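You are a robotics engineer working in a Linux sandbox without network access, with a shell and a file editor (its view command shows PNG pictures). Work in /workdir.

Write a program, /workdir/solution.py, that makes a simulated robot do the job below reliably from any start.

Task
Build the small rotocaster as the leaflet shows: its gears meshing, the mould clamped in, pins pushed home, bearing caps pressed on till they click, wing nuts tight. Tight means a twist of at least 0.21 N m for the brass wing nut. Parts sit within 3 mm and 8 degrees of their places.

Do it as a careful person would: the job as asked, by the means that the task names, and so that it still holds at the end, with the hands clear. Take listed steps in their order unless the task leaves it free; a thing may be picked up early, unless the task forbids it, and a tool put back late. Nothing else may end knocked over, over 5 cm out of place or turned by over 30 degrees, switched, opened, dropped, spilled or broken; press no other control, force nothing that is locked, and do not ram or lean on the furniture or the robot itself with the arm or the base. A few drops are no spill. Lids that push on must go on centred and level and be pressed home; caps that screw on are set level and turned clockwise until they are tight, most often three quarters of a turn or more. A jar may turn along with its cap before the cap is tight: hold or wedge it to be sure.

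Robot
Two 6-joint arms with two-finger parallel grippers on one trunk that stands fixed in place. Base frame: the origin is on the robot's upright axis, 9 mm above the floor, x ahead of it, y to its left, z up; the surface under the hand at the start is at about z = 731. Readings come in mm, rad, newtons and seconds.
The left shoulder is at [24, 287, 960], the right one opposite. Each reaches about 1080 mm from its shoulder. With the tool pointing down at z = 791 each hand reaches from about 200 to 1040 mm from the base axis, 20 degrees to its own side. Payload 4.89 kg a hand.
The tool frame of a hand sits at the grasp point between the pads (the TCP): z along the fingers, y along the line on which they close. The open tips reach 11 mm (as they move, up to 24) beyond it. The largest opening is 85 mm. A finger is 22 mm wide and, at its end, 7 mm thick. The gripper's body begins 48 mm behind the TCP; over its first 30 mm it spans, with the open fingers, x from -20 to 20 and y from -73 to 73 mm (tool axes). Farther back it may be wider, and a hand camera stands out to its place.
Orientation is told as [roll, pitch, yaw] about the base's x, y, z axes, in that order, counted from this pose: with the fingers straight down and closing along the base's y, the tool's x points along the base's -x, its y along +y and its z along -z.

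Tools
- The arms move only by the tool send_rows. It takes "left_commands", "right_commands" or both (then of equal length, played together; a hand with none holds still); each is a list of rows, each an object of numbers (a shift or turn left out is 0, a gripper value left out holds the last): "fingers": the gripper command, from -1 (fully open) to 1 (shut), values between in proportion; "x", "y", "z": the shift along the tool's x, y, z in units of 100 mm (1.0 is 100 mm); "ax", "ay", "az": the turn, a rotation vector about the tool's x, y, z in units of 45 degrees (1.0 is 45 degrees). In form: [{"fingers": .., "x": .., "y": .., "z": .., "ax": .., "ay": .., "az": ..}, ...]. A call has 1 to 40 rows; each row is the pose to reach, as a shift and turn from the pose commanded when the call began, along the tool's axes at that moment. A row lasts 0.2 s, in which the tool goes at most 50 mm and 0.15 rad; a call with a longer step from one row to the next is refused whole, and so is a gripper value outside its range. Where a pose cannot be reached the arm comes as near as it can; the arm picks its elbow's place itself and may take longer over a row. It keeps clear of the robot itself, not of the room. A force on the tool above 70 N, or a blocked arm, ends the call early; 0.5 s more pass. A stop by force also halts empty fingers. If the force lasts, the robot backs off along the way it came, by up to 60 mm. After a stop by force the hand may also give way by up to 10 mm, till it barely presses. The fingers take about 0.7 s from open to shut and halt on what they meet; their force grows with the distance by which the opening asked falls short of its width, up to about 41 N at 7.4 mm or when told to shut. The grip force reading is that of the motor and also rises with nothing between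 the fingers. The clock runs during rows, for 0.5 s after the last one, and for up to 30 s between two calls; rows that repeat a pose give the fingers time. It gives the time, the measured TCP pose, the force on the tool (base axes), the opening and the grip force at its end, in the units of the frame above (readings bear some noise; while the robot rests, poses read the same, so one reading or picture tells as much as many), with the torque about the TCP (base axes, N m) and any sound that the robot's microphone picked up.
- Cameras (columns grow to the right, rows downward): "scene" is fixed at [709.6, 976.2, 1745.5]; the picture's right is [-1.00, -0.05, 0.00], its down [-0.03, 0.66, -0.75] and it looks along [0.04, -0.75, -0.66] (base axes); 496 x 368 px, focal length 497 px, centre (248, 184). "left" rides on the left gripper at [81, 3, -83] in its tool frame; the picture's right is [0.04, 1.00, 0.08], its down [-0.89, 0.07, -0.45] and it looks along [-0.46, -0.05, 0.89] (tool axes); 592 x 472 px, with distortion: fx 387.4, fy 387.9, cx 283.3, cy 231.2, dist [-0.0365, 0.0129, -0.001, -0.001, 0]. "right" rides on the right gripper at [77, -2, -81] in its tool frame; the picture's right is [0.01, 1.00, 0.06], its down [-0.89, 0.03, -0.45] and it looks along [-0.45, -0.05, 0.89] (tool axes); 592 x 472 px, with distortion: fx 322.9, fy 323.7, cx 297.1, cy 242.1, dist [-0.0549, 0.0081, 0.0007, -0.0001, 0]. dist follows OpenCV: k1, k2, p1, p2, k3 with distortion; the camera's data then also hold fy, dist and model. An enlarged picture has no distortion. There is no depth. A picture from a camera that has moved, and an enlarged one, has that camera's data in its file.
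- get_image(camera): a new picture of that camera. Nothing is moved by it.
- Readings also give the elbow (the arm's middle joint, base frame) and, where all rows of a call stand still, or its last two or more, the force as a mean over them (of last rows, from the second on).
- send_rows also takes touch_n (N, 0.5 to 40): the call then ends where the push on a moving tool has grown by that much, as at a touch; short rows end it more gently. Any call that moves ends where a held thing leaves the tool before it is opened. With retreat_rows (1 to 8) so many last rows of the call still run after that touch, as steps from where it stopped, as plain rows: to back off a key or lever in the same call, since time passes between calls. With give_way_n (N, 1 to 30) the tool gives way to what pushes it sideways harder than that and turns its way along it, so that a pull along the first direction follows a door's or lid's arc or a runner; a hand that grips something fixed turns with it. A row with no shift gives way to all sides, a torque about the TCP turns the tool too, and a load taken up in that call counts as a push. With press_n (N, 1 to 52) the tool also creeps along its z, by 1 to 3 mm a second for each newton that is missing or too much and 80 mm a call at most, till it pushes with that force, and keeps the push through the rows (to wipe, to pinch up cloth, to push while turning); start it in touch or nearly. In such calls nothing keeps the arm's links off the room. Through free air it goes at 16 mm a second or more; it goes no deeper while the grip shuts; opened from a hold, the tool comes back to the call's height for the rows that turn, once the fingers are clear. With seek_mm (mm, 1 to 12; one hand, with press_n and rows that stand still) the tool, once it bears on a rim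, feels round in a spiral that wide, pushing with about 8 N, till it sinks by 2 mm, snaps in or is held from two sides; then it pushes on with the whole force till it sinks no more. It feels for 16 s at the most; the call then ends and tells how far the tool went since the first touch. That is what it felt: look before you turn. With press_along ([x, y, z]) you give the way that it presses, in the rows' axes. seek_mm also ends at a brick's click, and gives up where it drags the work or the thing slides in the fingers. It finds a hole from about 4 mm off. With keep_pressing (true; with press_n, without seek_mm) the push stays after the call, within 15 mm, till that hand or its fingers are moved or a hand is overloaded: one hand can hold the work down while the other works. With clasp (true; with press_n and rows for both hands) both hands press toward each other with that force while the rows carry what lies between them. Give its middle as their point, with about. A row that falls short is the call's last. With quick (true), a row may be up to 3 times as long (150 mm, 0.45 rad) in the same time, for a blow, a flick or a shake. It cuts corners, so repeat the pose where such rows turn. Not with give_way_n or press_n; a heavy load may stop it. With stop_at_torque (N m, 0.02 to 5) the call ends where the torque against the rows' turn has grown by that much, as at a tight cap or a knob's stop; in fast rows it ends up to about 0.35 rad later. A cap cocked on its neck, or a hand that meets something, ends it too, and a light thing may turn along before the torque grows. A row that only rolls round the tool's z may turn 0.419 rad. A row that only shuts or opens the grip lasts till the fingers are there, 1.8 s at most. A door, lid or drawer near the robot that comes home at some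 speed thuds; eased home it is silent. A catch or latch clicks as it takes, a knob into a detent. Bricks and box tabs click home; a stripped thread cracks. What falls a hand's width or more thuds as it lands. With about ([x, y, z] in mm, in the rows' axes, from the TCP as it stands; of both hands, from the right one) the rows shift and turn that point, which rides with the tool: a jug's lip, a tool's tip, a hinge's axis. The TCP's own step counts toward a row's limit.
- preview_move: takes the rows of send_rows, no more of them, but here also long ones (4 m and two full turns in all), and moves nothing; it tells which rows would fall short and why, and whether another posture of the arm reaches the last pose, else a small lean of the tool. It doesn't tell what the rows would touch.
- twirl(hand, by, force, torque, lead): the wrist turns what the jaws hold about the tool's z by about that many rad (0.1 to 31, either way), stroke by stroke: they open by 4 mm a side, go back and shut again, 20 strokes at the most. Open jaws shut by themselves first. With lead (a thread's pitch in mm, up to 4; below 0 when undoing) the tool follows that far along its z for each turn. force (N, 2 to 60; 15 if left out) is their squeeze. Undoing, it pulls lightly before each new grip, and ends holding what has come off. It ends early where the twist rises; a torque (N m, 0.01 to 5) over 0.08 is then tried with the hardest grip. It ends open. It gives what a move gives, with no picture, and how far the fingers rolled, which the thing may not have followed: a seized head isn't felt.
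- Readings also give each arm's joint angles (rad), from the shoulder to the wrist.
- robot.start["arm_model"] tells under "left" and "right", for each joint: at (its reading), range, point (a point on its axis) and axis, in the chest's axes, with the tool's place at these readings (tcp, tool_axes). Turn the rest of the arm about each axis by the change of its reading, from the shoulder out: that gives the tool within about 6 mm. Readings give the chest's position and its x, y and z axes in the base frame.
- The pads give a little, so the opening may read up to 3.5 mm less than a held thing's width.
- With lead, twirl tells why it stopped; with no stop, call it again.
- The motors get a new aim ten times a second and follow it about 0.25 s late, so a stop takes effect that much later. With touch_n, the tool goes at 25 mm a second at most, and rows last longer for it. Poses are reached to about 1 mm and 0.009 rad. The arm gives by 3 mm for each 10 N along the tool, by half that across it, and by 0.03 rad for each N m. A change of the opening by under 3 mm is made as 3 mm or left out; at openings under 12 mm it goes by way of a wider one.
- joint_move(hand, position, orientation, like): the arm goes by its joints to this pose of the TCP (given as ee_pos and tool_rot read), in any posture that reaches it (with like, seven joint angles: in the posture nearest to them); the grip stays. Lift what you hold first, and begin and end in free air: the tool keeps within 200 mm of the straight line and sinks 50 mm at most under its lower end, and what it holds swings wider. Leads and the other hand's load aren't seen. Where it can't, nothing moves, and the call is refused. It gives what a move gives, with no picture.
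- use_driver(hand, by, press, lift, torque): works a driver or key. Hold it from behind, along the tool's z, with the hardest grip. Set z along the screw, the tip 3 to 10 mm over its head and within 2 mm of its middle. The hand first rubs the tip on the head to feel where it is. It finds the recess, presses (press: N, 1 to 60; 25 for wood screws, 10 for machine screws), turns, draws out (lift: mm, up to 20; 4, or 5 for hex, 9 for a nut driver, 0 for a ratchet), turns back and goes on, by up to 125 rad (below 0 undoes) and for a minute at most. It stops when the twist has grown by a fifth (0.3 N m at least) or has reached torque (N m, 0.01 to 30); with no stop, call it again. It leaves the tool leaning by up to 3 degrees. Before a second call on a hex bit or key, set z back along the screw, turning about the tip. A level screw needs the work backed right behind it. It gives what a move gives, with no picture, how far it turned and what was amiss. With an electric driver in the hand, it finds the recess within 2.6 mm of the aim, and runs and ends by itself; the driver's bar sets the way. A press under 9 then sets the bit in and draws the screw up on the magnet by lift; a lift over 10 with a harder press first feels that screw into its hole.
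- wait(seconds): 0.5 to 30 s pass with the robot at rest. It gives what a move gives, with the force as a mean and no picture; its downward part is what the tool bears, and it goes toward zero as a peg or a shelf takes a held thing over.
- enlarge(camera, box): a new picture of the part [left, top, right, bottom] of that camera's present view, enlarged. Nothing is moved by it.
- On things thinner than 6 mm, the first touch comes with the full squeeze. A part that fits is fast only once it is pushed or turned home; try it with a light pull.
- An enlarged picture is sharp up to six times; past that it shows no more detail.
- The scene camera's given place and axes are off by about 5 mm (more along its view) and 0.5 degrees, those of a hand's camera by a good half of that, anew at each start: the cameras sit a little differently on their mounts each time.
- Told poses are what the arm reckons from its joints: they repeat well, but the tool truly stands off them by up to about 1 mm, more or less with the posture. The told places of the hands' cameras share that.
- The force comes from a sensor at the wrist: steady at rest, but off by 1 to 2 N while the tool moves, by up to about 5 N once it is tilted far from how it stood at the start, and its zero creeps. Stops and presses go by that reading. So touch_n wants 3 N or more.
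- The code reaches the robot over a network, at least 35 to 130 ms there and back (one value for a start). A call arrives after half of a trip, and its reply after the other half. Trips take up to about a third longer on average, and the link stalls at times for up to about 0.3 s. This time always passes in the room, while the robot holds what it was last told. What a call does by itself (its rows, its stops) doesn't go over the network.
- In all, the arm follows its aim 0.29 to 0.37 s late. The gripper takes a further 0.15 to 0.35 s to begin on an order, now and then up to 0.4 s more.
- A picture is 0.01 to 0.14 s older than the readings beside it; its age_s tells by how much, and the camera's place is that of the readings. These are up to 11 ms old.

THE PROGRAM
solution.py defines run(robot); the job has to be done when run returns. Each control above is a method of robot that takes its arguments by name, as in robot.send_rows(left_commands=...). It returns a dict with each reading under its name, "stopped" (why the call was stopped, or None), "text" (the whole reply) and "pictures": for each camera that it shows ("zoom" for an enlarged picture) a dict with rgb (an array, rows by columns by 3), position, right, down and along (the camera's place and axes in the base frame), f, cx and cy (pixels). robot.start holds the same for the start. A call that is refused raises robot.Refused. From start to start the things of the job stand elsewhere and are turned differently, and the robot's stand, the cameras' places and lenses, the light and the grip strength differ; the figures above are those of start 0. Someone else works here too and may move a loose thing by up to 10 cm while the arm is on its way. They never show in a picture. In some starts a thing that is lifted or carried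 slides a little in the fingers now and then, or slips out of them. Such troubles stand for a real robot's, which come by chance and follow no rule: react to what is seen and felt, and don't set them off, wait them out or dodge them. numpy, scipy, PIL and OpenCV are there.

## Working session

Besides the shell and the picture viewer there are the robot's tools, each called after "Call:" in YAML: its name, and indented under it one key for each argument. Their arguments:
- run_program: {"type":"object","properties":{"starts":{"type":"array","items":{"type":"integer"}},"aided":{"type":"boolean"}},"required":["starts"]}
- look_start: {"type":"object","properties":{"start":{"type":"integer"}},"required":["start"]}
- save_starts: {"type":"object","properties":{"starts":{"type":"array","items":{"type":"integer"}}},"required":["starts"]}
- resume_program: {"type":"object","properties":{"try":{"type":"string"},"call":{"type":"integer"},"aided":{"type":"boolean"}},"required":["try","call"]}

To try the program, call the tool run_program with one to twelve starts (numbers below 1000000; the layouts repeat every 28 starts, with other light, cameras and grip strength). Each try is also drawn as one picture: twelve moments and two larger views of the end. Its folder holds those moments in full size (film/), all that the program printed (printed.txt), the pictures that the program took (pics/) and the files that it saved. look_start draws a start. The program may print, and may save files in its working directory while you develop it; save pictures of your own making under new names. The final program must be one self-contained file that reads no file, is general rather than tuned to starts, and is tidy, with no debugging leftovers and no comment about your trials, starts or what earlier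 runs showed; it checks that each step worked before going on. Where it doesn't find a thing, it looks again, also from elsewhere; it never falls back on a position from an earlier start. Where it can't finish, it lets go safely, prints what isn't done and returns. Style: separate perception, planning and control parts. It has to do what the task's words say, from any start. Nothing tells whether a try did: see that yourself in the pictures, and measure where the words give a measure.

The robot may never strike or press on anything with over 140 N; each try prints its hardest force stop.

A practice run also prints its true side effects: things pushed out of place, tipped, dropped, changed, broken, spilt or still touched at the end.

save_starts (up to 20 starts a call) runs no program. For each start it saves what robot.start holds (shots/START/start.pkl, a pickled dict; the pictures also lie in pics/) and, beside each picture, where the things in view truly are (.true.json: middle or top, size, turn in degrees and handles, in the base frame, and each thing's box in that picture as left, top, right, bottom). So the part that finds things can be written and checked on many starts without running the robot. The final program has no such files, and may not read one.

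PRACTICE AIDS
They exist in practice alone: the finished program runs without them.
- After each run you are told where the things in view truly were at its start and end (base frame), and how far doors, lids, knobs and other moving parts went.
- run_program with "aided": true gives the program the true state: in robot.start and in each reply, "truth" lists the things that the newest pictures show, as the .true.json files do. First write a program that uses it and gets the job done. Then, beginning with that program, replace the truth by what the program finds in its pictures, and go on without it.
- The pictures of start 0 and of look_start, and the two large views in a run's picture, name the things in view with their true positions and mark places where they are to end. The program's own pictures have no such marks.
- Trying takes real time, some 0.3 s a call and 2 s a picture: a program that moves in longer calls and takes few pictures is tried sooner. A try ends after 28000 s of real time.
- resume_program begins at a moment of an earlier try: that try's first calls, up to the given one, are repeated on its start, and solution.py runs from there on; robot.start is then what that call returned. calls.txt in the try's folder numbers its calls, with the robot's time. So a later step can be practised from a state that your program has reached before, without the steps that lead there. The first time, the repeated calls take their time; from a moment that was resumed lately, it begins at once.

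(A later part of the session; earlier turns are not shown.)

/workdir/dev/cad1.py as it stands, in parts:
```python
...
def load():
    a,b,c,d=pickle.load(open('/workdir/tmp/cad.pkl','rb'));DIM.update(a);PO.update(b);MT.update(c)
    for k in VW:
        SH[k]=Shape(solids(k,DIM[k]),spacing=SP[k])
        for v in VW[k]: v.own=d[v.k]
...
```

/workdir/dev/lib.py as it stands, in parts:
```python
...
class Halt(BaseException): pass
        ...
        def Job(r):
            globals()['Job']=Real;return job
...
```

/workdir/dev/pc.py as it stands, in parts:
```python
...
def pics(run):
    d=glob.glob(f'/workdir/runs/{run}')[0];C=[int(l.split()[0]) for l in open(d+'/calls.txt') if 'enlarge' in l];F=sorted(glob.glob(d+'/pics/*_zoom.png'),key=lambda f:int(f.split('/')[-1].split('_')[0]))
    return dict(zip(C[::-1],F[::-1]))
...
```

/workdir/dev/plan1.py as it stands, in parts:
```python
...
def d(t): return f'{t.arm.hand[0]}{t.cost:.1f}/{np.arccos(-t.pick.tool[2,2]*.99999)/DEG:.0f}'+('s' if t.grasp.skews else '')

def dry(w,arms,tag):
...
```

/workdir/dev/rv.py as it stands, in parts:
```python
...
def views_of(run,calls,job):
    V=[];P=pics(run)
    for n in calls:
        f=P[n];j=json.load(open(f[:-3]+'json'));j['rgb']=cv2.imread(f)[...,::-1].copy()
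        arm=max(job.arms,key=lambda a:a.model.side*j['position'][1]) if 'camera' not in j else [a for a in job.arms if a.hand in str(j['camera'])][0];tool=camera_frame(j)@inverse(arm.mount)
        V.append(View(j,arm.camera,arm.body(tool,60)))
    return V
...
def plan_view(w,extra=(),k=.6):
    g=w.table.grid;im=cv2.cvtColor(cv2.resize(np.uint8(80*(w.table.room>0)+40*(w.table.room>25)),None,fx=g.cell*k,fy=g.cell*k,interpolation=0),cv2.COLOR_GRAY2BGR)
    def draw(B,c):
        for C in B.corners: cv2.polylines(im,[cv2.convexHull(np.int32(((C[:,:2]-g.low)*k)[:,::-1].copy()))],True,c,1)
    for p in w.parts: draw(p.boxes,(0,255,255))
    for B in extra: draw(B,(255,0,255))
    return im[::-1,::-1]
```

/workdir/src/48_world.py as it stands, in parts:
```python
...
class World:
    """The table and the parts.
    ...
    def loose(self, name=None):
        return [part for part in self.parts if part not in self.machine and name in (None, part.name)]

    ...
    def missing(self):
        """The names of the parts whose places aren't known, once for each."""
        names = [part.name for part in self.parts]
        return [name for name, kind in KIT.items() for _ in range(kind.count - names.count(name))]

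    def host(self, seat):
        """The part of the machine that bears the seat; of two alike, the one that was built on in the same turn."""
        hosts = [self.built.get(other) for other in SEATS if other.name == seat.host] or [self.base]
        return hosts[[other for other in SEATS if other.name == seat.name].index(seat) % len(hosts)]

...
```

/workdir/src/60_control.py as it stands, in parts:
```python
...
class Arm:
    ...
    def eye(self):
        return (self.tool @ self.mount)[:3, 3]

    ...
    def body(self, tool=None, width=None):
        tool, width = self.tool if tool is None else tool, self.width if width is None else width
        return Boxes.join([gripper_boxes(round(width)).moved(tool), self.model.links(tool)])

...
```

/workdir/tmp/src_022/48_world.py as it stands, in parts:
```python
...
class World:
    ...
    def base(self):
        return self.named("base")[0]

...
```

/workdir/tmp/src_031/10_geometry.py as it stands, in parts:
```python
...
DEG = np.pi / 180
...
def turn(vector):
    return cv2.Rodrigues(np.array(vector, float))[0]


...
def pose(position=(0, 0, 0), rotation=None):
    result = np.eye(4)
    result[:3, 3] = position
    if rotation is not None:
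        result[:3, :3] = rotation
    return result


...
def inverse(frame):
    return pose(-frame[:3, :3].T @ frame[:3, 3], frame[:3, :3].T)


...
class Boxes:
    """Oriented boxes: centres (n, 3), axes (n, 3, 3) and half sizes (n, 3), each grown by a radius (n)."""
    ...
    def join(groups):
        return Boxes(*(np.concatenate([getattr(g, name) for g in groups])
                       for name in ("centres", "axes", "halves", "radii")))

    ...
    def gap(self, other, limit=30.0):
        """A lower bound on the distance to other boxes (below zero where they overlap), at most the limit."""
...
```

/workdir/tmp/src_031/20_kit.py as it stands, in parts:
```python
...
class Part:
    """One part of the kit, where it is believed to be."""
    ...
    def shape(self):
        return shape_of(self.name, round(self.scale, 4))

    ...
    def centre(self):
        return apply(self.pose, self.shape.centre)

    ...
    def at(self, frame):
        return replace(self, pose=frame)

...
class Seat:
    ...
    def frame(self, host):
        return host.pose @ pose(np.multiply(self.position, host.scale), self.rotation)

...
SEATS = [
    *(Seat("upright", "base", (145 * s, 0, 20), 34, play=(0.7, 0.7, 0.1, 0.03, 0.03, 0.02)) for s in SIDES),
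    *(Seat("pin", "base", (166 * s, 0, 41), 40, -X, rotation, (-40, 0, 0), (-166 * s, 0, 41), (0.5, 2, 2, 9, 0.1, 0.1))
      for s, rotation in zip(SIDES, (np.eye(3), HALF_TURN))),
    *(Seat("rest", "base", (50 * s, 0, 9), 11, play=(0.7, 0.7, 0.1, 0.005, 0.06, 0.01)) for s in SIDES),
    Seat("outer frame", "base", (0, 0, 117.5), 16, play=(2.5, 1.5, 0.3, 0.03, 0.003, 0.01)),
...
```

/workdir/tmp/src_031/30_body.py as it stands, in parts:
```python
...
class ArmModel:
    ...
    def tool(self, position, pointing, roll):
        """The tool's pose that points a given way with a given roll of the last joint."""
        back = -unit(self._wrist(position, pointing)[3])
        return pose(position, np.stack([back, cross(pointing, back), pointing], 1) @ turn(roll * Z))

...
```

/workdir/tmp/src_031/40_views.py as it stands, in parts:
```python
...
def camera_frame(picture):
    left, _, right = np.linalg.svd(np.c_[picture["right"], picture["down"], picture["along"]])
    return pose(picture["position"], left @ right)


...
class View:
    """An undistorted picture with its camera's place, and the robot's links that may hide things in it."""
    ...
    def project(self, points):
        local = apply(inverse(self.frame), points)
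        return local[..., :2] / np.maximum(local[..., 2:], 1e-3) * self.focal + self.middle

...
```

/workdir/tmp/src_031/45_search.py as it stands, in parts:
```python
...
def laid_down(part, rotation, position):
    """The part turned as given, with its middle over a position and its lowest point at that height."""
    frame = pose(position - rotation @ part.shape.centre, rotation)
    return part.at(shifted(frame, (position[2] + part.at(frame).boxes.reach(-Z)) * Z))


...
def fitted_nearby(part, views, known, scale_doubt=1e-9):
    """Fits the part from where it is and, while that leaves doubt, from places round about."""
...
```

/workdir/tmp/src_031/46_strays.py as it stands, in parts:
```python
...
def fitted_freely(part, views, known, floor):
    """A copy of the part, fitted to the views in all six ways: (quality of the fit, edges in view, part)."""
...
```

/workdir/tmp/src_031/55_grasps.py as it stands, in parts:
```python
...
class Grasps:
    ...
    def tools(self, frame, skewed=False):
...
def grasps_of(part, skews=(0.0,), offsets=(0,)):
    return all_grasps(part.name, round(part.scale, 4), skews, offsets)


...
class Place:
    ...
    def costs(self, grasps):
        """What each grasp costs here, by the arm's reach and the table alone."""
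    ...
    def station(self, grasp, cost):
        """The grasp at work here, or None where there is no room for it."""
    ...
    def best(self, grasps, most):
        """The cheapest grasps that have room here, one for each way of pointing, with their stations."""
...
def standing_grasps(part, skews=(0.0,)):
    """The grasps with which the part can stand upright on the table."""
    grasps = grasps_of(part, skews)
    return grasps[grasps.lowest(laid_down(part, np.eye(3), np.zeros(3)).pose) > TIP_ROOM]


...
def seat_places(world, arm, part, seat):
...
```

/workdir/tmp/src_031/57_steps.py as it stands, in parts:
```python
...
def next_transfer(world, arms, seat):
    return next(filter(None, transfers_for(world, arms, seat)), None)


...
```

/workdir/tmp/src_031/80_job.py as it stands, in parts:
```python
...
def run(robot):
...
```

Call:
run_program:
  starts: [100,103,104,105,106,107]

```text
start 100: the program ran to its end; ended at 1879 s after 1069 calls; force stops 0; side effects: none; picture: runs/031_start100/film.png
truly, at the start (base frame, mm): caster base middle [960.0, -136.0, 773.0], turned 94.0 degrees; caster upright middle [816.0, -429.0, 806.0], turned 166.0 degrees; locking pin middle [695.0, -18.0, 756.0], turned -98.0 degrees; loading rest middle [955.0, -433.0, 798.0], turned 20.0 degrees; caster upright middle [785.0, -179.0, 806.0], turned 3.0 degrees; locking pin middle [655.0, -11.0, 756.0], turned -95.0 degrees; loading rest middle [888.0, -391.0, 798.0], turned -15.0 degrees; outer frame middle [857.0, 207.0, 763.0], turned -11.0 degrees; inner frame middle [723.0, -371.0, 781.0], turned -2.0 degrees; trial mould middle [907.0, -587.0, 769.0], turned 96.0 degrees; clamp bar middle [713.0, -179.0, 753.0], turned 28.0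 degrees; caster crank middle [804.0, 360.0, 758.0], turned 68.0 degrees; long bearing cap middle [771.0, 11.0, 755.0], turned 94.0 degrees; long bearing cap middle [747.0, -84.0, 755.0], turned -135.0 degrees; short bearing cap middle [641.0, -114.0, 755.0], turned 104.0 degrees; short bearing cap middle [661.0, -191.0, 755.0], turned -82.0 degrees
truly, at the end (base frame, mm): caster base middle [791.0, -101.0, 773.0], turned 90.0 degrees; caster upright middle [790.0, 34.0, 825.0], turned -90.0 degrees; locking pin middle [789.0, 48.0, 784.0], turned 172.0 degrees; loading rest middle [791.0, -147.0, 807.0], turned 90.0 degrees; caster upright middle [791.0, -236.0, 825.0], turned 90.0 degrees; locking pin middle [792.0, -249.0, 784.0], turned 8.0 degrees; loading rest middle [791.0, -54.0, 807.0], turned -90.0 degrees; outer frame middle [779.0, -94.0, 873.0], turned 90.0 degrees; inner frame middle [778.0, -104.0, 890.0], turned 90.0 degrees; trial mould middle [790.0, -100.0, 884.0], turned 90.0 degrees; clamp bar middle [790.0, -104.0, 911.0], turned 89.0 degrees; caster crank middle [817.0, 69.0, 865.0], turned -179.0 degrees; long bearing cap middle [790.0, 34.0, 882.0], turned 90.0 degrees; long bearing cap middle [791.0, -238.0, 882.0], turned -90.0 degrees; short bearing cap middle [857.0, -103.0, 887.0], turned 92.0 degrees; short bearing cap middle [723.0, -103.0, 887.0], turned -90.0 degrees
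The rotocaster is built.

start 103: the program ran to its end; ended at 1136 s after 651 calls; force stops 0; side effects: none; picture: runs/031_start103/film.png
truly, at the start (base frame, mm): caster base middle [925.0, 161.0, 775.0], turned -87.0 degrees; caster upright middle [986.0, -106.0, 811.0], turned 158.0 degrees; locking pin middle [747.0, 265.0, 757.0], turned 19.0 degrees; loading rest middle [810.0, -167.0, 802.0], turned 1.0 degrees; caster upright middle [833.0, -302.0, 811.0], turned -29.0 degrees; locking pin middle [738.0, 706.0, 757.0], turned 156.0 degrees; loading rest middle [979.0, -230.0, 802.0], turned -23.0 degrees; outer frame middle [833.0, 453.0, 765.0], turned 3.0 degrees; inner frame middle [679.0, -118.0, 783.0], turned -2.0 degrees; trial mould middle [1092.0, -189.0, 771.0], turned 63.0 degrees; clamp bar middle [715.0, 90.0, 754.0], turned 64.0 degrees; caster crank middle [989.0, 594.0, 759.0], turned 16.0 degrees; long bearing cap middle [673.0, 316.0, 756.0], turned -175.0 degrees; long bearing cap middle [669.0, 171.0, 756.0], turned 16.0 degrees; short bearing cap middle [645.0, 401.0, 756.0], turned -78.0 degrees; short bearing cap middle [757.0, 202.0, 756.0], turned 94.0 degrees
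truly, at the end (base frame, mm): caster base middle [748.0, 99.0, 775.0], turned -94.0 degrees; caster upright middle [738.0, -46.0, 831.0], turned -94.0 degrees; locking pin middle [736.0, -61.0, 787.0], turned 3.0 degrees; loading rest middle [752.0, 149.0, 811.0], turned -94.0 degrees; caster upright middle [759.0, 244.0, 831.0], turned 86.0 degrees; loading rest middle [745.0, 49.0, 811.0], turned -94.0 degrees; outer frame middle [738.0, 109.0, 882.0], turned 86.0 degrees; inner frame middle [736.0, 99.0, 901.0], turned 86.0 degrees; trial mould middle [1092.0, -189.0, 771.0], turned 63.0 degrees; clamp bar middle [911.0, -124.0, 754.0], turned -30.0 degrees; caster crank middle [836.0, 652.0, 759.0], turned -61.0 degrees; long bearing cap middle [759.0, 244.0, 892.0], turned -94.0 degrees; long bearing cap middle [738.0, -46.0, 892.0], turned -94.0 degrees; short bearing cap middle [821.0, 93.0, 898.0], turned -94.0 degrees; short bearing cap middle [677.0, 103.0, 898.0], turned 86.0 degrees; brass wing nut middle [660.0, -123.0, 755.0], turned -90.0 degrees
Stopped: there is no way to get the mould to its seat.
Not done: fit the mould, fit the clamp bar, fit the wing nut, fit the wing nut, tighten a wing nut, tighten a wing nut, fit the crank, check the machine.

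start 104: the program ran to its end; ended at 1653 s after 880 calls; force stops 0; side effects: none; picture: runs/031_start104/film.png
truly, at the start (base frame, mm): caster base middle [943.0, -76.0, 765.0], turned 84.0 degrees; caster upright middle [768.0, -593.0, 803.0], turned -143.0 degrees; locking pin middle [681.0, 87.0, 747.0], turned -116.0 degrees; loading rest middle [901.0, -476.0, 794.0], turned -2.0 degrees; caster upright middle [783.0, -290.0, 803.0], turned -15.0 degrees; locking pin middle [681.0, -43.0, 747.0], turned -48.0 degrees; loading rest middle [957.0, -432.0, 794.0], turned 6.0 degrees; outer frame middle [839.0, 233.0, 755.0], turned 3.0 degrees; inner frame middle [772.0, -441.0, 775.0], turned 106.0 degrees; trial mould middle [1042.0, -391.0, 761.0], turned -30.0 degrees; clamp bar middle [694.0, -159.0, 743.0], turned 3.0 degrees; caster crank middle [810.0, 412.0, 749.0], turned 60.0 degrees; long bearing cap middle [662.0, 462.0, 746.0], turned -25.0 degrees; long bearing cap middle [740.0, -77.0, 746.0], turned -11.0 degrees; short bearing cap middle [643.0, -130.0, 746.0], turned 97.0 degrees; short bearing cap middle [739.0, 360.0, 746.0], turned -3.0 degrees
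truly, at the end (base frame, mm): caster base middle [772.0, -73.0, 765.0], turned 97.0 degrees; caster upright middle [752.0, 78.0, 824.0], turned -83.0 degrees; locking pin middle [750.0, 93.0, 779.0], turned 15.0 degrees; loading rest middle [765.0, -21.0, 803.0], turned 97.0 degrees; caster upright middle [791.0, -223.0, 824.0], turned -83.0 degrees; locking pin middle [793.0, -238.0, 779.0], turned 15.0 degrees; loading rest middle [778.0, -125.0, 803.0], turned 97.0 degrees; outer frame middle [757.0, -64.0, 878.0], turned 97.0 degrees; inner frame middle [759.0, -75.0, 898.0], turned 97.0 degrees; trial mould middle [771.0, -70.0, 891.0], turned 97.0 degrees; clamp bar middle [774.0, -73.0, 921.0], turned -84.0 degrees; caster crank middle [777.0, 122.0, 870.0], turned -173.0 degrees; long bearing cap middle [752.0, 78.0, 888.0], turned -83.0 degrees; long bearing cap middle [791.0, -223.0, 888.0], turned -83.0 degrees; short bearing cap middle [696.0, -83.0, 894.0], turned 97.0 degrees; short bearing cap middle [846.0, -63.0, 894.0], turned 98.0 degrees
The rotocaster is built.

start 105: the program ran to its end; ended at 3888 s after 2394 calls; force stops 0; side effects: none; picture: runs/031_start105/film.png
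truly, at the start (base frame, mm): caster base middle [891.0, -147.0, 774.0], turned -97.0 degrees; caster upright middle [744.0, -200.0, 809.0], turned -73.0 degrees; locking pin middle [687.0, 20.0, 757.0], turned -81.0 degrees; loading rest middle [786.0, -427.0, 800.0], turned -4.0 degrees; caster upright middle [691.0, -280.0, 809.0], turned 154.0 degrees; locking pin middle [638.0, -4.0, 757.0], turned -94.0 degrees; loading rest middle [888.0, -411.0, 800.0], turned -2.0 degrees; outer frame middle [806.0, 226.0, 764.0], turned -13.0 degrees; inner frame middle [637.0, -426.0, 782.0], turned -104.0 degrees; trial mould middle [1009.0, -503.0, 770.0], turned -77.0 degrees; clamp bar middle [631.0, -177.0, 754.0], turned 11.0 degrees; caster crank middle [910.0, 339.0, 758.0], turned 49.0 degrees; long bearing cap middle [738.0, -24.0, 756.0], turned 135.0 degrees; long bearing cap middle [625.0, 86.0, 756.0], turned -21.0 degrees; short bearing cap middle [698.0, 101.0, 756.0], turned -32.0 degrees; short bearing cap middle [733.0, -121.0, 756.0], turned 55.0 degrees
truly, at the end (base frame, mm): caster base middle [800.0, -80.0, 774.0], turned -108.0 degrees; caster upright middle [844.0, 53.0, 828.0], turned 72.0 degrees; locking pin middle [849.0, 67.0, 786.0], turned 153.0 degrees; loading rest middle [816.0, -34.0, 809.0], turned 72.0 degrees; caster upright middle [757.0, -213.0, 828.0], turned -108.0 degrees; locking pin middle [753.0, -226.0, 786.0], turned -10.0 degrees; loading rest middle [785.0, -126.0, 809.0], turned 72.0 degrees; outer frame middle [793.0, -66.0, 878.0], turned 72.0 degrees; inner frame middle [788.0, -75.0, 896.0], turned 72.0 degrees; trial mould middle [801.0, -76.0, 889.0], turned 71.0 degrees; clamp bar middle [800.0, -80.0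, 917.0], turned 71.0 degrees; caster crank middle [710.0, 349.0, 759.0], turned -88.0 degrees; long bearing cap middle [757.0, -213.0, 887.0], turned -108.0 degrees; long bearing cap middle [844.0, 53.0, 887.0], turned -108.0 degrees; short bearing cap middle [866.0, -100.0, 893.0], turned -108.0 degrees; short bearing cap middle [734.0, -57.0, 893.0], turned 72.0 degrees
Stopped: the work got no further.
Not done: fit the crank, check the machine.

start 106: the program ran to its end; ended at 1917 s after 1112 calls; force stops 0; side effects: none; picture: runs/031_start106/film.png
truly, at the start (base frame, mm): caster base middle [836.0, -17.0, 763.0], turned -96.0 degrees; caster upright middle [713.0, -250.0, 797.0], turned 147.0 degrees; locking pin middle [618.0, 80.0, 747.0], turned -78.0 degrees; loading rest middle [826.0, -435.0, 789.0], turned 12.0 degrees; caster upright middle [984.0, -480.0, 797.0], turned -70.0 degrees; locking pin middle [989.0, -130.0, 747.0], turned -79.0 degrees; loading rest middle [966.0, -314.0, 789.0], turned 25.0 degrees; outer frame middle [762.0, 257.0, 754.0], turned 10.0 degrees; inner frame middle [703.0, -411.0, 772.0], turned -5.0 degrees; trial mould middle [778.0, -567.0, 760.0], turned -123.0 degrees; clamp bar middle [635.0, -205.0, 744.0], turned 16.0 degrees; caster crank middle [921.0, 419.0, 748.0], turned 46.0 degrees; long bearing cap middle [739.0, 532.0, 746.0], turned 80.0 degrees; long bearing cap middle [687.0, -119.0, 746.0], turned -95.0 degrees; short bearing cap middle [672.0, -40.0, 746.0], turned -112.0 degrees; short bearing cap middle [620.0, -53.0, 746.0], turned 66.0 degrees
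truly, at the end (base frame, mm): caster base middle [771.0, -94.0, 763.0], turned -74.0 degrees; caster upright middle [734.0, 36.0, 816.0], turned -74.0 degrees; locking pin middle [729.0, 50.0, 775.0], turned -171.0 degrees; loading rest middle [759.0, -49.0, 798.0], turned 106.0 degrees; caster upright middle [808.0, -225.0, 816.0], turned -74.0 degrees; locking pin middle [813.0, -239.0, 775.0], turned -172.0 degrees; loading rest middle [784.0, -140.0, 798.0], turned 106.0 degrees; outer frame middle [758.0, -89.0, 865.0], turned 106.0 degrees; inner frame middle [760.0, -98.0, 882.0], turned 106.0 degrees; trial mould middle [772.0, -91.0, 876.0], turned 106.0 degrees; clamp bar middle [773.0, -95.0, 903.0], turned 105.0 degrees; caster crank middle [751.0, 79.0, 857.0], turned -164.0 degrees; long bearing cap middle [734.0, 36.0, 873.0], turned -74.0 degrees; long bearing cap middle [808.0, -225.0, 873.0], turned 106.0 degrees; short bearing cap middle [707.0, -114.0, 879.0], turned -74.0 degrees; short bearing cap middle [836.0, -77.0, 879.0], turned 106.0 degrees
The rotocaster is built.

start 107: the program ran to its end; ended at 1859 s after 1082 calls; force stops 0; side effects: none; picture: runs/031_start107/film.png
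truly, at the start (base frame, mm): caster base middle [925.0, 243.0, 767.0], turned -95.0 degrees; caster upright middle [1048.0, -20.0, 802.0], turned -46.0 degrees; locking pin middle [649.0, 256.0, 749.0], turned 108.0 degrees; loading rest middle [854.0, -149.0, 794.0], turned 9.0 degrees; caster upright middle [840.0, -285.0, 802.0], turned 123.0 degrees; locking pin middle [754.0, 414.0, 749.0], turned -134.0 degrees; loading rest middle [927.0, -128.0, 794.0], turned 13.0 degrees; outer frame middle [837.0, 561.0, 757.0], turned -1.0 degrees; inner frame middle [715.0, -18.0, 775.0], turned -6.0 degrees; trial mould middle [754.0, -150.0, 763.0], turned 30.0 degrees; clamp bar middle [696.0, 114.0, 746.0], turned 115.0 degrees; caster crank middle [973.0, 749.0, 751.0], turned -12.0 degrees; long bearing cap middle [754.0, 266.0, 748.0], turned 6.0 degrees; long bearing cap middle [632.0, 411.0, 748.0], turned -164.0 degrees; short bearing cap middle [677.0, 390.0, 748.0], turned 76.0 degrees; short bearing cap middle [724.0, 773.0, 748.0], turned 43.0 degrees
truly, at the end (base frame, mm): caster base middle [744.0, 149.0, 767.0], turned -89.0 degrees; caster upright middle [745.0, 3.0, 823.0], turned -89.0 degrees; locking pin middle [746.0, -11.0, 779.0], turned -7.0 degrees; loading rest middle [744.0, 98.0, 803.0], turned -89.0 degrees; caster upright middle [742.0, 293.0, 822.0], turned -89.0 degrees; locking pin middle [742.0, 308.0, 779.0], turned -172.0 degrees; loading rest middle [743.0, 199.0, 803.0], turned 91.0 degrees; outer frame middle [731.0, 158.0, 874.0], turned 91.0 degrees; inner frame middle [730.0, 148.0, 893.0], turned 91.0 degrees; trial mould middle [743.0, 152.0, 886.0], turned 91.0 degrees; clamp bar middle [743.0, 147.0, 915.0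], turned 91.0 degrees; caster crank middle [771.0, 333.0, 866.0], turned -179.0 degrees; long bearing cap middle [745.0, 3.0, 884.0], turned -89.0 degrees; long bearing cap middle [742.0, 293.0, 884.0], turned 91.0 degrees; short bearing cap middle [815.0, 149.0, 889.0], turned 91.0 degrees; short bearing cap middle [671.0, 147.0, 889.0], turned 91.0 degrees
The rotocaster is built.
```

View /workdir/runs/031_start105/film.png

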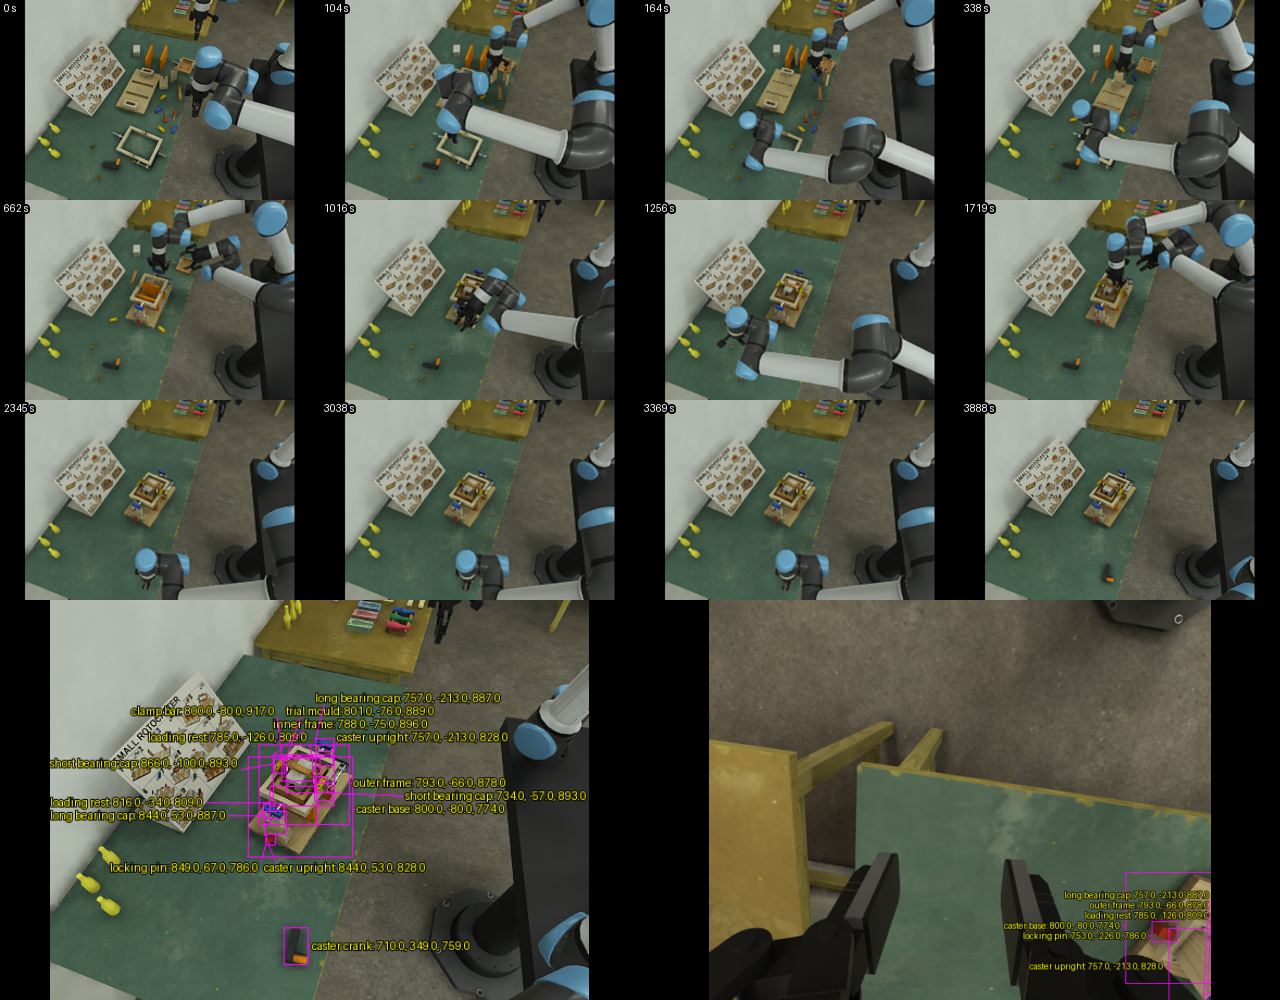

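```bash
cd /workdir; ls runs/031_start105 | head; ls runs/031_start105/pics | wc -l; sed -n 1000,1030p runs/031_start105/calls.txt | cut -c1-200; cat dev/pc.py; cat dev/plan1.py
```

```text
calls.txt
film
film.png
pics
printed.txt
solution.py
1318
1000 1952.9 s send_rows
1001 1954.1 s send_rows
1002 1955.3 s send_rows
1003 1956.4 s send_rows
1004 1957.6 s send_rows
1005 1958.8 s send_rows
1006 1960.0 s send_rows
1007 1961.2 s send_rows
1008 1962.3 s send_rows
1009 1963.5 s send_rows
1010 1964.7 s send_rows
1011 1966.2 s send_rows
1012 1967.4 s send_rows
1013 1968.6 s send_rows
1014 1969.8 s send_rows
1015 1971.0 s send_rows
1016 1972.2 s send_rows
1017 1973.3 s send_rows
1018 1974.5 s send_rows
1019 1975.4 s send_rows
1020 1976.6 s send_rows
1021 1977.8 s send_rows
1022 1979.0 s send_rows
1023 1980.1 s send_rows
1024 1981.3 s send_rows
1025 1982.5 s send_rows
1026 1983.7 s send_rows
1027 1984.8 s send_rows
1028 1986.0 s send_rows
1029 1987.2 s send_rows
1030 1988.4 s send_rows
# pc.py run scale cols call... : the pictures of these calls, into tmp/a.png
import sys,cv2,glob,numpy as np
def pics(run):
    d=glob.glob(f'/workdir/runs/{run}')[0];C=[int(l.split()[0]) for l in open(d+'/calls.txt') if 'enlarge' in l];F=sorted(glob.glob(d+'/pics/*_zoom.png'),key=lambda f:int(f.split('/')[-1].split('_')[0]))
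    return dict(zip(C[::-1],F[::-1]))
if __name__=='__main__':
    P=pics(sys.argv[1]);k=float(sys.argv[2]);cols=int(sys.argv[3]);T=[cv2.resize(cv2.imread(P[min(P,key=lambda c:abs(c-int(n)))]),(int(640*k),int(510*k)),interpolation=cv2.INTER_AREA) for n in sys.argv[4:]]
    T+=[T[0]*0]*(-len(T)%cols);cv2.imwrite('/workdir/tmp/a.png',np.vstack([np.hstack(T[i:i+cols]) for i in range(0,len(T),cols)]))
# offline dry run of the job's planning, with a stand-in for the fitter
import lib
from sv import *
class R: pass
lib.MOST_SETBACKS_IN_A_ROW=0
def world_of(s):
    if os.path.exists(f'../tmp/world{s}.pkl'): return pickle.load(open(f'../tmp/world{s}.pkl','rb'))[0]
    S=glob.glob(f'/workdir/runs/008_start{s}/survey.pkl')
    if not S: return None
    w=World.__new__(World);w.parts=true_parts(s)
    O=pickle.load(open('../tmp/col.pkl','rb'))[s];w.parts=[Part(n,w.parts[0].scale,p) for n,_,p in O[1]];w.floor=np.median([-p.boxes.reach(-Z) for p in w.parts])
    for p in w.parts: p.pose=laid_down(p,turn(np.arctan2(p.pose[1,0],p.pose[0,0])*Z),np.r_[p.centre[:2],w.floor]).pose
    M={h:Camera(O[2][h]) for h in HANDS};V=[View(p,M[p['hand']],Boxes.join([gripper_boxes(85).moved(tool_of(p['read'],h)) for h in HANDS])) for p in pickle.load(open(S[0],'rb'))]
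    for c in M.values(): learn_colours(c,V)
    w.table=TableMap(WORK_AREA,w.floor,V,w.parts);w.base=[p for p in w.parts if p.name=='base'][0];w.built={};w.lost=[];w.site=None
    w.base.pose=max(w.base.same_poses(w.base.pose),key=lambda f:f[1,0]);return w
def d(t): return f'{t.arm.hand[0]}{t.cost:.1f}/{np.arccos(-t.pick.tool[2,2]*.99999)/DEG:.0f}'+('s' if t.grasp.skews else '')

def dry(w,arms,tag):
    t0=time.time();w.moved=[];L=[];lib.trace=lambda *a:L.append(f'{a[-1]:.0f}');site=choose_site(w,arms);t1=time.time();N=lib.next_transfer;T=[]
    def spy(w,a,s):
        t=N(w,a,s)
        T.append('FAIL '+s.name if not t else (f'{s.name[:2]}:{d(t)}' if t.cost>3.5 else t.arm.hand[0]) if t.seat else f'[{t.part.name[:4]}'+(' '+d(t) if t.cost>3 else '')+(' over' if t.put.cost==0 else '')+']')
        if not t: pickle.dump(w,open(f'../tmp/fail{tag}.pkl','wb'))
        return t
    lib.next_transfer=spy;rehearse(w,arms,site);lib.next_transfer=N
    print(tag,'/'.join(L),site[:2,3],f'{np.arctan2(site[1,0],site[0,0])/DEG:.0f}',''.join(T),round(t1-t0),'s',flush=True)
if __name__=='__main__':
  for s in sys.argv[1:]:
    if not s.isdigit():
        j=pickle.load(open(sorted(glob.glob(f'../runs/{s}/ck*.pkl'))[1],'rb'))[0];upgrade(j);dry(j.world,j.arms,s);continue
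    w=world_of(int(s))
    if w: r=R();r.start=pickle.load(open(f'../shots/{s}/start.pkl','rb'));dry(w,Rig(r).arms,s)
```

Call:
save_starts:
  starts: [103,105]

```text
shots/103: start.pkl, pics/000_scene.true.json, pics/000_right.true.json, pics/000_left.true.json
shots/105: start.pkl, pics/000_scene.true.json, pics/000_right.true.json, pics/000_left.true.json
```

```bash
cd /workdir/dev && cat >> rv.py <<'E'
class _R: pass
def job_of(run):
    """the job after the survey of a run of the final file (needs save_starts)"""
    f=f'/workdir/tmp/job_{run}.pkl'
    if os.path.exists(f): return pickle.load(open(f,'rb'))
    r=_R();r.start=pickle.load(open(f'/workdir/shots/{run.split("start")[1]}/start.pkl','rb'));job=Job(r);job.rig.robot=None;P=pics(run);V=[];W=[]
    for k,n in enumerate(sorted(P)[:22]):
        j=json.load(open(P[n][:-3]+'json'));j['rgb']=cv2.imread(P[n])[...,::-1].copy();V.append((j,job.arms[k%2]))
    for k in range(0,22,2):
        B=Boxes.join([a.body(camera_frame(j)@inverse(a.mount),85) for j,a in V[k:k+2]]);W+=[View(j,a.camera,B) for j,a in V[k:k+2]]
    job.world=World([a.camera for a in job.arms],W);pickle.dump(job,open(f,'wb'));return job
E
cat > t2.py <<'E'
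from rv import *
from plan1 import dry
for r in sys.argv[1:]:
    j=job_of(r);print(j.world.missing());dry(j.world,j.arms,r)
E
export OMP_NUM_THREADS=1 OPENBLAS_NUM_THREADS=1; ls ../shots/103 ../shots/105; (python3 t2.py 031_start103 | tail -3) & python3 t2.py 031_start105 | tail -3; wait
```

```text
../shots/103:
pics
start.pkl

../shots/105:
pics
start.pkl
[]
031_start105 32/31/36 [800. -75.] 80 [upri][upri][long][shor l3.4/30][base][clam r3.3/20]lrlrrrllrrrlrr[wing]r[wing l5.8/30]rl 23 s
['mould']
031_start103 33/31/33 [740. 100.] 85 [inne][clam][pin][long][shor][wing][base][cran l6.0/10s]rrl[pin]rrrlllrllrlrl 20 s
```

```bash
cd /workdir/dev && cat > t2.py <<'E'
from rv import *
from plan1 import d
j=job_of('031_start105');w=j.world
w.base.pose=w.site=pose((800,-80,w.floor),turn(72*DEG*Z))
for s in SEATS[:-1]:
    p=w.loose(s.name)[0];p.pose=s.frame(w.host(s));w.built[s]=p
s=SEATS[-1]
for k in range(4):
    t=next_transfer(w,j.arms,s);print(t.seat and t.seat.name,d(t),t.put.frame[:3,3],t.grasp.costs,t.pick.cost,t.put.cost);t.part.pose=t.put.frame
    if t.seat: break
p=t.part
for a in j.arms:
    for pl in seat_places(w,a,p,s):
        g,st=pl.best(standing_grasps(p),20);print(a.hand,[(round(c,1),round(x.cost,1),x.tool[:3,2].round(2)) for c,x in zip(g.costs,st)])
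E
export OMP_NUM_THREADS=1 OPENBLAS_NUM_THREADS=1; python3 t2.py; grep -n enlarge ../runs/031_start105/calls.txt | awk -F'[: ]' '$2>1030 && $2<1140 {printf "%s(%s) ",$2,$3}'
```

```text
None l1.6/0 [737.   321.07 758.85] 1.5 0.11376811123573698 0
None l1.5/0 [737.   321.07 758.85] 1.5 0.0010489240496303026 0
None l1.5/0 [737.   321.07 758.85] 1.5 0.0010489240496303026 0
None l1.5/0 [737.   321.07 758.85] 1.5 0.0010489240496303026 0
left []
1130(2118.8) 1131(2118.9) 1132(2119.6) 1133(2119.7) 1137(2137.0) 
```

```bash
cd /workdir/dev && cat >> t2.py <<'E'
a=j.arms[0]
for pl in seat_places(w,a,p,s):
    g=grasps_of(p);c=pl.costs(g);print(pl.frame,np.isfinite(c).sum())
    for k in np.argsort(c+g.costs)[:200:25]:
        T=g[k].tools(pl.frame);B=a.body(T,40);print(c[k],T[:3,2],pl.station(g[k],0) is not None,[round(B.gap(x,20),1) for x in w.table.strangers],B.gap(pl.obstacles,20))
cv2.imwrite('/workdir/tmp/a.png',plan_view(w,w.table.strangers))
E
export OMP_NUM_THREADS=1 OPENBLAS_NUM_THREADS=1; python3 t2.py | tail -14; grep -n -B2 -A14 '"crank": Kind' ../src/20_kit.py; sed -n '/^class TableMap/,/^def /p' ../src/45_search.py
```

```text
None l1.5/0 [737.   321.07 758.85] 1.5 0.0010489240496303026 0
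left []
[[  0.31  -0.95   0.   846.63]
 [  0.95   0.31   0.    63.52]
 [  0.     0.     1.   873.12]
 [  0.     0.     0.     1.  ]] 35
0.07546547906728096 [ 0.17 -0.05 -0.98] False [20, 20, 20, 20, 20, 20, 20, 20, 20, 20, 20, 20, 20, 20, 20, 20, 20, 20] -3.847418434181826
0.5596524281900189 [ 0.48 -0.15 -0.87] False [20, 20, 20, 20, 20, 20, 20, 20, 20, 20, 20, 20, 20, 20, 20, 20, 20, 20] -10.37282829400044
inf [ 0.21 -0.98  0.  ] True [20, 20, 20, 20, 20, 20, 20, 20, 20, 20, 20, 20, 20, 20, 20, 20, 20, 20] 7.182925190941537
inf [-0.89  0.29  0.34] False [20, 20, 20, 20, 20, 20, np.float64(13.4), np.float64(-26.6), np.float64(-66.6), np.float64(-104.3), np.float64(-103.4), np.float64(-23.0), 20, 20, 20, 20, 20, 20] -104.27942305631058
inf [ 0.94 -0.3   0.17] False [20, 20, 20, 20, 20, 20, 20, 20, 20, 20, 20, 20, 20, 20, 20, 20, 20, 20] -21.403310607733488
inf [ 0.73 -0.24  0.64] False [20, 20, 20, 20, 20, 20, 20, 20, 20, 20, 20, 20, 20, 20, 20, 20, 20, 20] -78.56029956899584
inf [ 0.17 -0.05  0.98] False [20, 20, 20, 20, 20, 20, 20, 20, 20, 20, 20, 20, 20, 20, 20, 20, 20, 20] -105.49417890141558
inf [ 0.94 -0.3  -0.17] False [20, 20, 20, 20, 20, 20, 20, 20, 20, 20, 20, 20, 20, 20, 20, 20, 20, 20] -14.301903943497713
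91-        [Pinch((0, y, 6), X, 20, abs(y) / 30) for y in (0, 25, -25)] + [Pinch((0, 0, 6), Z, 12, 1)],
92-        (HALF_TURN,), hides_its_top=True),
93:    "crank": Kind(
94-        1, [box((0, 22), (-72, 12), 22, "black", 0.8), box((0, 20), 9, 9),
95-            rod((22, -60, 0), X, 34, 18, "orange", 3)],
96-        [Pinch((11, -39.5, 0), X, 22), Pinch((36, -60, 0), Y, 18, 1), Pinch((11, -30, 0), Z, 22, 2)]),
97-    "long cap": Kind(
98-        2, [box(18, 56, (0, 16), "blue", 0.6)] + both_sides(lambda s: [rod((0, 18 * s, 0), Z, 16, 7)]),
99-        [Pinch((0, 0, 8), Y, 56), Pinch((0, 0, 8), X, 18, 0.3)],
100-        (HALF_TURN,), 2, hides_its_top=True),
101-    "short cap": Kind(
102-        2, [box(44, 16, (0, 16), "yellow", 0.6)] + both_sides(lambda s: [rod((15 * s, 0, 0), Z, 16, 7)]),
103-        [Pinch((0, 0, 8), X, 44), Pinch((0, 0, 8), Y, 16, 0.3)],
104-        (HALF_TURN,), 2, hides_its_top=True),
105-    "pin": Kind(
106-        2, [box((0, 26), 18, 18, "red", 2), rod((0, 0, 0), -X, 40, 8, "beech", 2)],
107-        [Pinch((14, 0, 0), Y, 18), Pinch((-7, 0, 0), X, 66, 3)],
class TableMap:
    """Where the table is bare, and boxes around whatever else stands on it besides the parts.

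    The edge is a pose on its front edge, with x pointing inward.
    """

    def __init__(self, area, floor, views, parts):
        self.grid = Grid(*area, 5.0)
        bare = np.max([self.grid.warp(view, likeness_image(view, "table"), floor) for view in views], 0) > 0.5
        seen = np.max([self.grid.warp(view, open_pixels(view, parts), floor) for view in views], 0) > 0.5
        _, labels, stats, _ = cv2.connectedComponentsWithStats(
            cv2.morphologyEx(np.uint8(bare), cv2.MORPH_OPEN, np.ones((5, 5))))
        outline = cv2.convexHull(cv2.findNonZero(np.uint8(labels == 1 + stats[1:, cv2.CC_STAT_AREA].argmax())))
        self.top = cv2.fillConvexPoly(np.zeros(bare.shape, np.uint8), outline, 1)
        columns = np.percentile(np.nonzero(self.top)[1], (25, 75)).astype(int)
        ends = self.grid.position(np.c_[self.top.argmax(0)[columns] - 0.5, columns])
        self.edge = pose(np.r_[ends.mean(0), floor], turn(-np.arctan2(*(ends[1] - ends[0])) * Z))
        strange = cv2.morphologyEx(np.uint8(self.top & seen & ~bare & ~self.covered(parts, 30)), cv2.MORPH_OPEN,
                                   np.ones((5, 5)))
        self.room = cv2.distanceTransform(self.top & ~strange, cv2.DIST_L2, 3) * self.grid.cell
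        self.strangers = [Boxes.of([solid]) for solid in self._boxes_around(strange, floor)]

    def covered(self, parts, margin):
        mask = np.zeros(self.grid.size, np.uint8)
        for part in parts:
            cv2.fillConvexPoly(mask, cv2.convexHull(self.grid.index(part.corners)[:, ::-1].copy()), 1)
        return cv2.distanceTransform(1 - mask, cv2.DIST_L2, 3) <= margin / self.grid.cell

    def _boxes_around(self, mask, floor, strip=8):
        for column in range(0, mask.shape[1], strip):
            for left, top, width, height, _ in cv2.connectedComponentsWithStats(mask[:, column:column + strip])[2][1:]:
                low = self.grid.position((top - 0.5, column + left - 0.5))
                high = low + self.grid.cell * np.array([height, width])
                yield box((low[0], high[0]), (low[1], high[1]), (floor, floor + min(320, 1.5 * (high[0] - low[0]))))

    def _cells(self, points):
        return tuple(np.moveaxis(np.clip(self.grid.index(points), 0, np.subtract(self.grid.size, 1)), -1, 0))

    def holds(self, point):
        return bool(self.top[self._cells(point)])

    def spread_places(self):
        """Places that, looked at in turn, show all of the table that is within reach."""
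        places = [np.array([x, y]) for x in (700.0, 950.0) for y in range(-750, 751, 250)]
        return sorted(filter(self.holds, places), key=lambda place: abs(place[1]))

    def room_at(self, points):
        """The least distance of the points from the table's edge and from strange things."""
        return self.room[self._cells(points)].min(-1)
```

View /workdir/tmp/a.png

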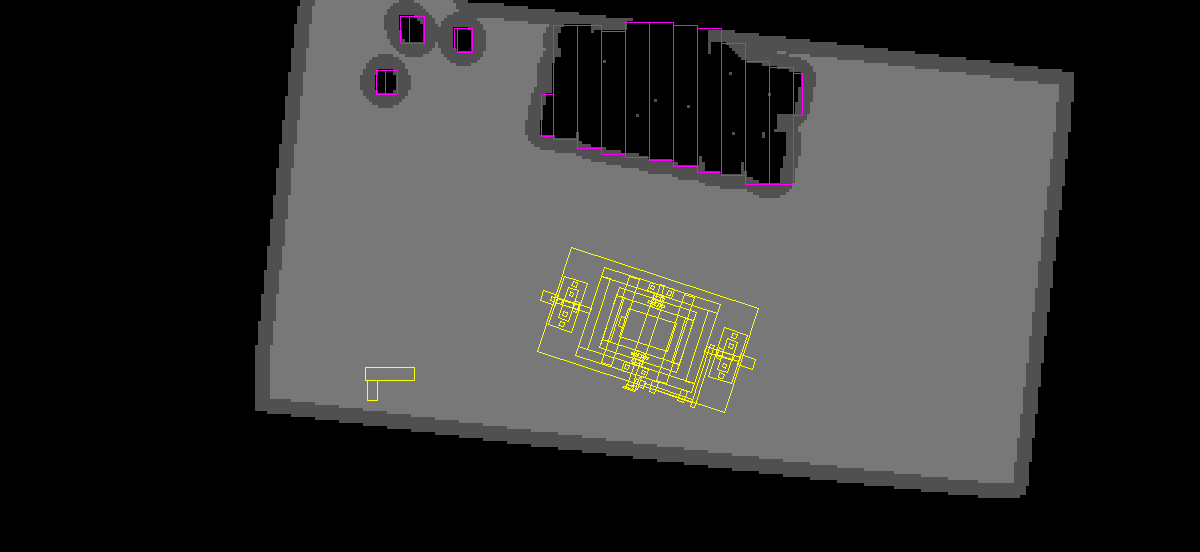

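```bash
cd /workdir/dev && cat > t2.py <<'E'
from rv import *
r='031_start105';j=job_of(r);w=j.world;P=sorted(pics(r))
b=w.base.at(pose((800,-80,w.floor),turn(74*DEG*Z)))
for n in [n for n in P if 130<n<420][::6]:
    V=views_of(r,[n],j);q,s=fitted_nearby(b,V,[])
    if q>.4: print(n,round(q,2),s.pose[:2,3],round(np.arctan2(s.pose[1,0],s.pose[0,0])/DEG,1))
r='031_start103';j=job_of(r);w=j.world;P=sorted(pics(r))[:22];V=views_of(r,P,j)
m=laid_down(Part('mould',w.scale,np.eye(4)),turn(63*DEG*Z),np.r_[1092,-189,w.floor]);T=[]
for v in V:
    u=v.project(m.centre[None])[0]
    if (u>0).all() and (u<v.size).all(): T.append(cv2.getRectSubPix(v.rgb[...,::-1].copy(),(160,160),tuple(map(float,u))))
print(len(T),fitted_nearby(m,V,w.parts)[0],fitted_freely(m,V,w.parts,w.floor)[:2])
T=T[:7];a=np.hstack(T);b=plan_view(w,w.table.strangers)
cv2.imwrite('/workdir/tmp/a.png',np.vstack([np.pad(a,((0,0),(0,1200-a.shape[1]),(0,0))),b]))
E
export OMP_NUM_THREADS=1 OPENBLAS_NUM_THREADS=1; python3 t2.py; sed -n '/^def find_standing/,/^def find_base/p' ../src/45_search.py; grep -n "^def \|^class " ../src/45_search.py
```

```text
131 0.79 [799.8  -75.22] 80.3
242 0.48 [801.35 -73.13] 80.0
7 0.5923778915923673 (np.float64(0.5940861252933155), 1.4945054945054945)
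def find_standing(blank, count, floor, table, views, known, scale_doubt=1e-9):
    """What may be so many parts like the blank that stand upright on the table, as (quality, part), best first."""
    masks = {view: open_pixels(view, known) for view in views}
    places = likely_places(blank, floor, (table.grid.low, table.grid.high), masks)
    found = []
    for part in [part for part in places if table.holds(part.centre)][:8]:
        sure = [other for quality, other in found if quality > 0.6]
        if len(sure) < count and all(part.boxes.gap(other.boxes) > 0 for other in sure):
            found.append(best_fit(part, views, known + sure, scale_doubt))
    return sorted(found, key=lambda entry: -entry[0])


def find_base(floor, table, views):
18:def tints(colours):
24:def learn_colours(camera, views):
35:def likeness(colours, camera, material):
48:def likeness_image(view, material):
54:def face_likenesses(part, views, parts, only=None):
68:def colour_match(part, views, parts):
73:def colour_evidence(part, views, parts, only=None):
78:def open_pixels(view, parts):
90:class Grid:
116:def laid_down(part, rotation, position):
122:def stencil(part, cell):
136:def agreed(grid, height, masks, image_of):
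144:def likely_places(blank, floor, area, masks):
164:def quarter_turns(part):
171:def facing(views, part, most=8):
177:def plug_checked(part, views, known):
188:def fitted(part, views, known, scale_doubt=1e-9):
200:def fitted_nearby(part, views, known, scale_doubt=1e-9):
213:def best_fit(part, views, known, scale_doubt=1e-9):
220:def guesses_in_hand(part, tool):
231:def guesses_in_seat(part, seat, host):
242:def best_guess(guesses, views, known, floor):
254:def find_standing(blank, count, floor, table, views, known, scale_doubt=1e-9):
266:def find_base(floor, table, views):
283:class TableMap:
```

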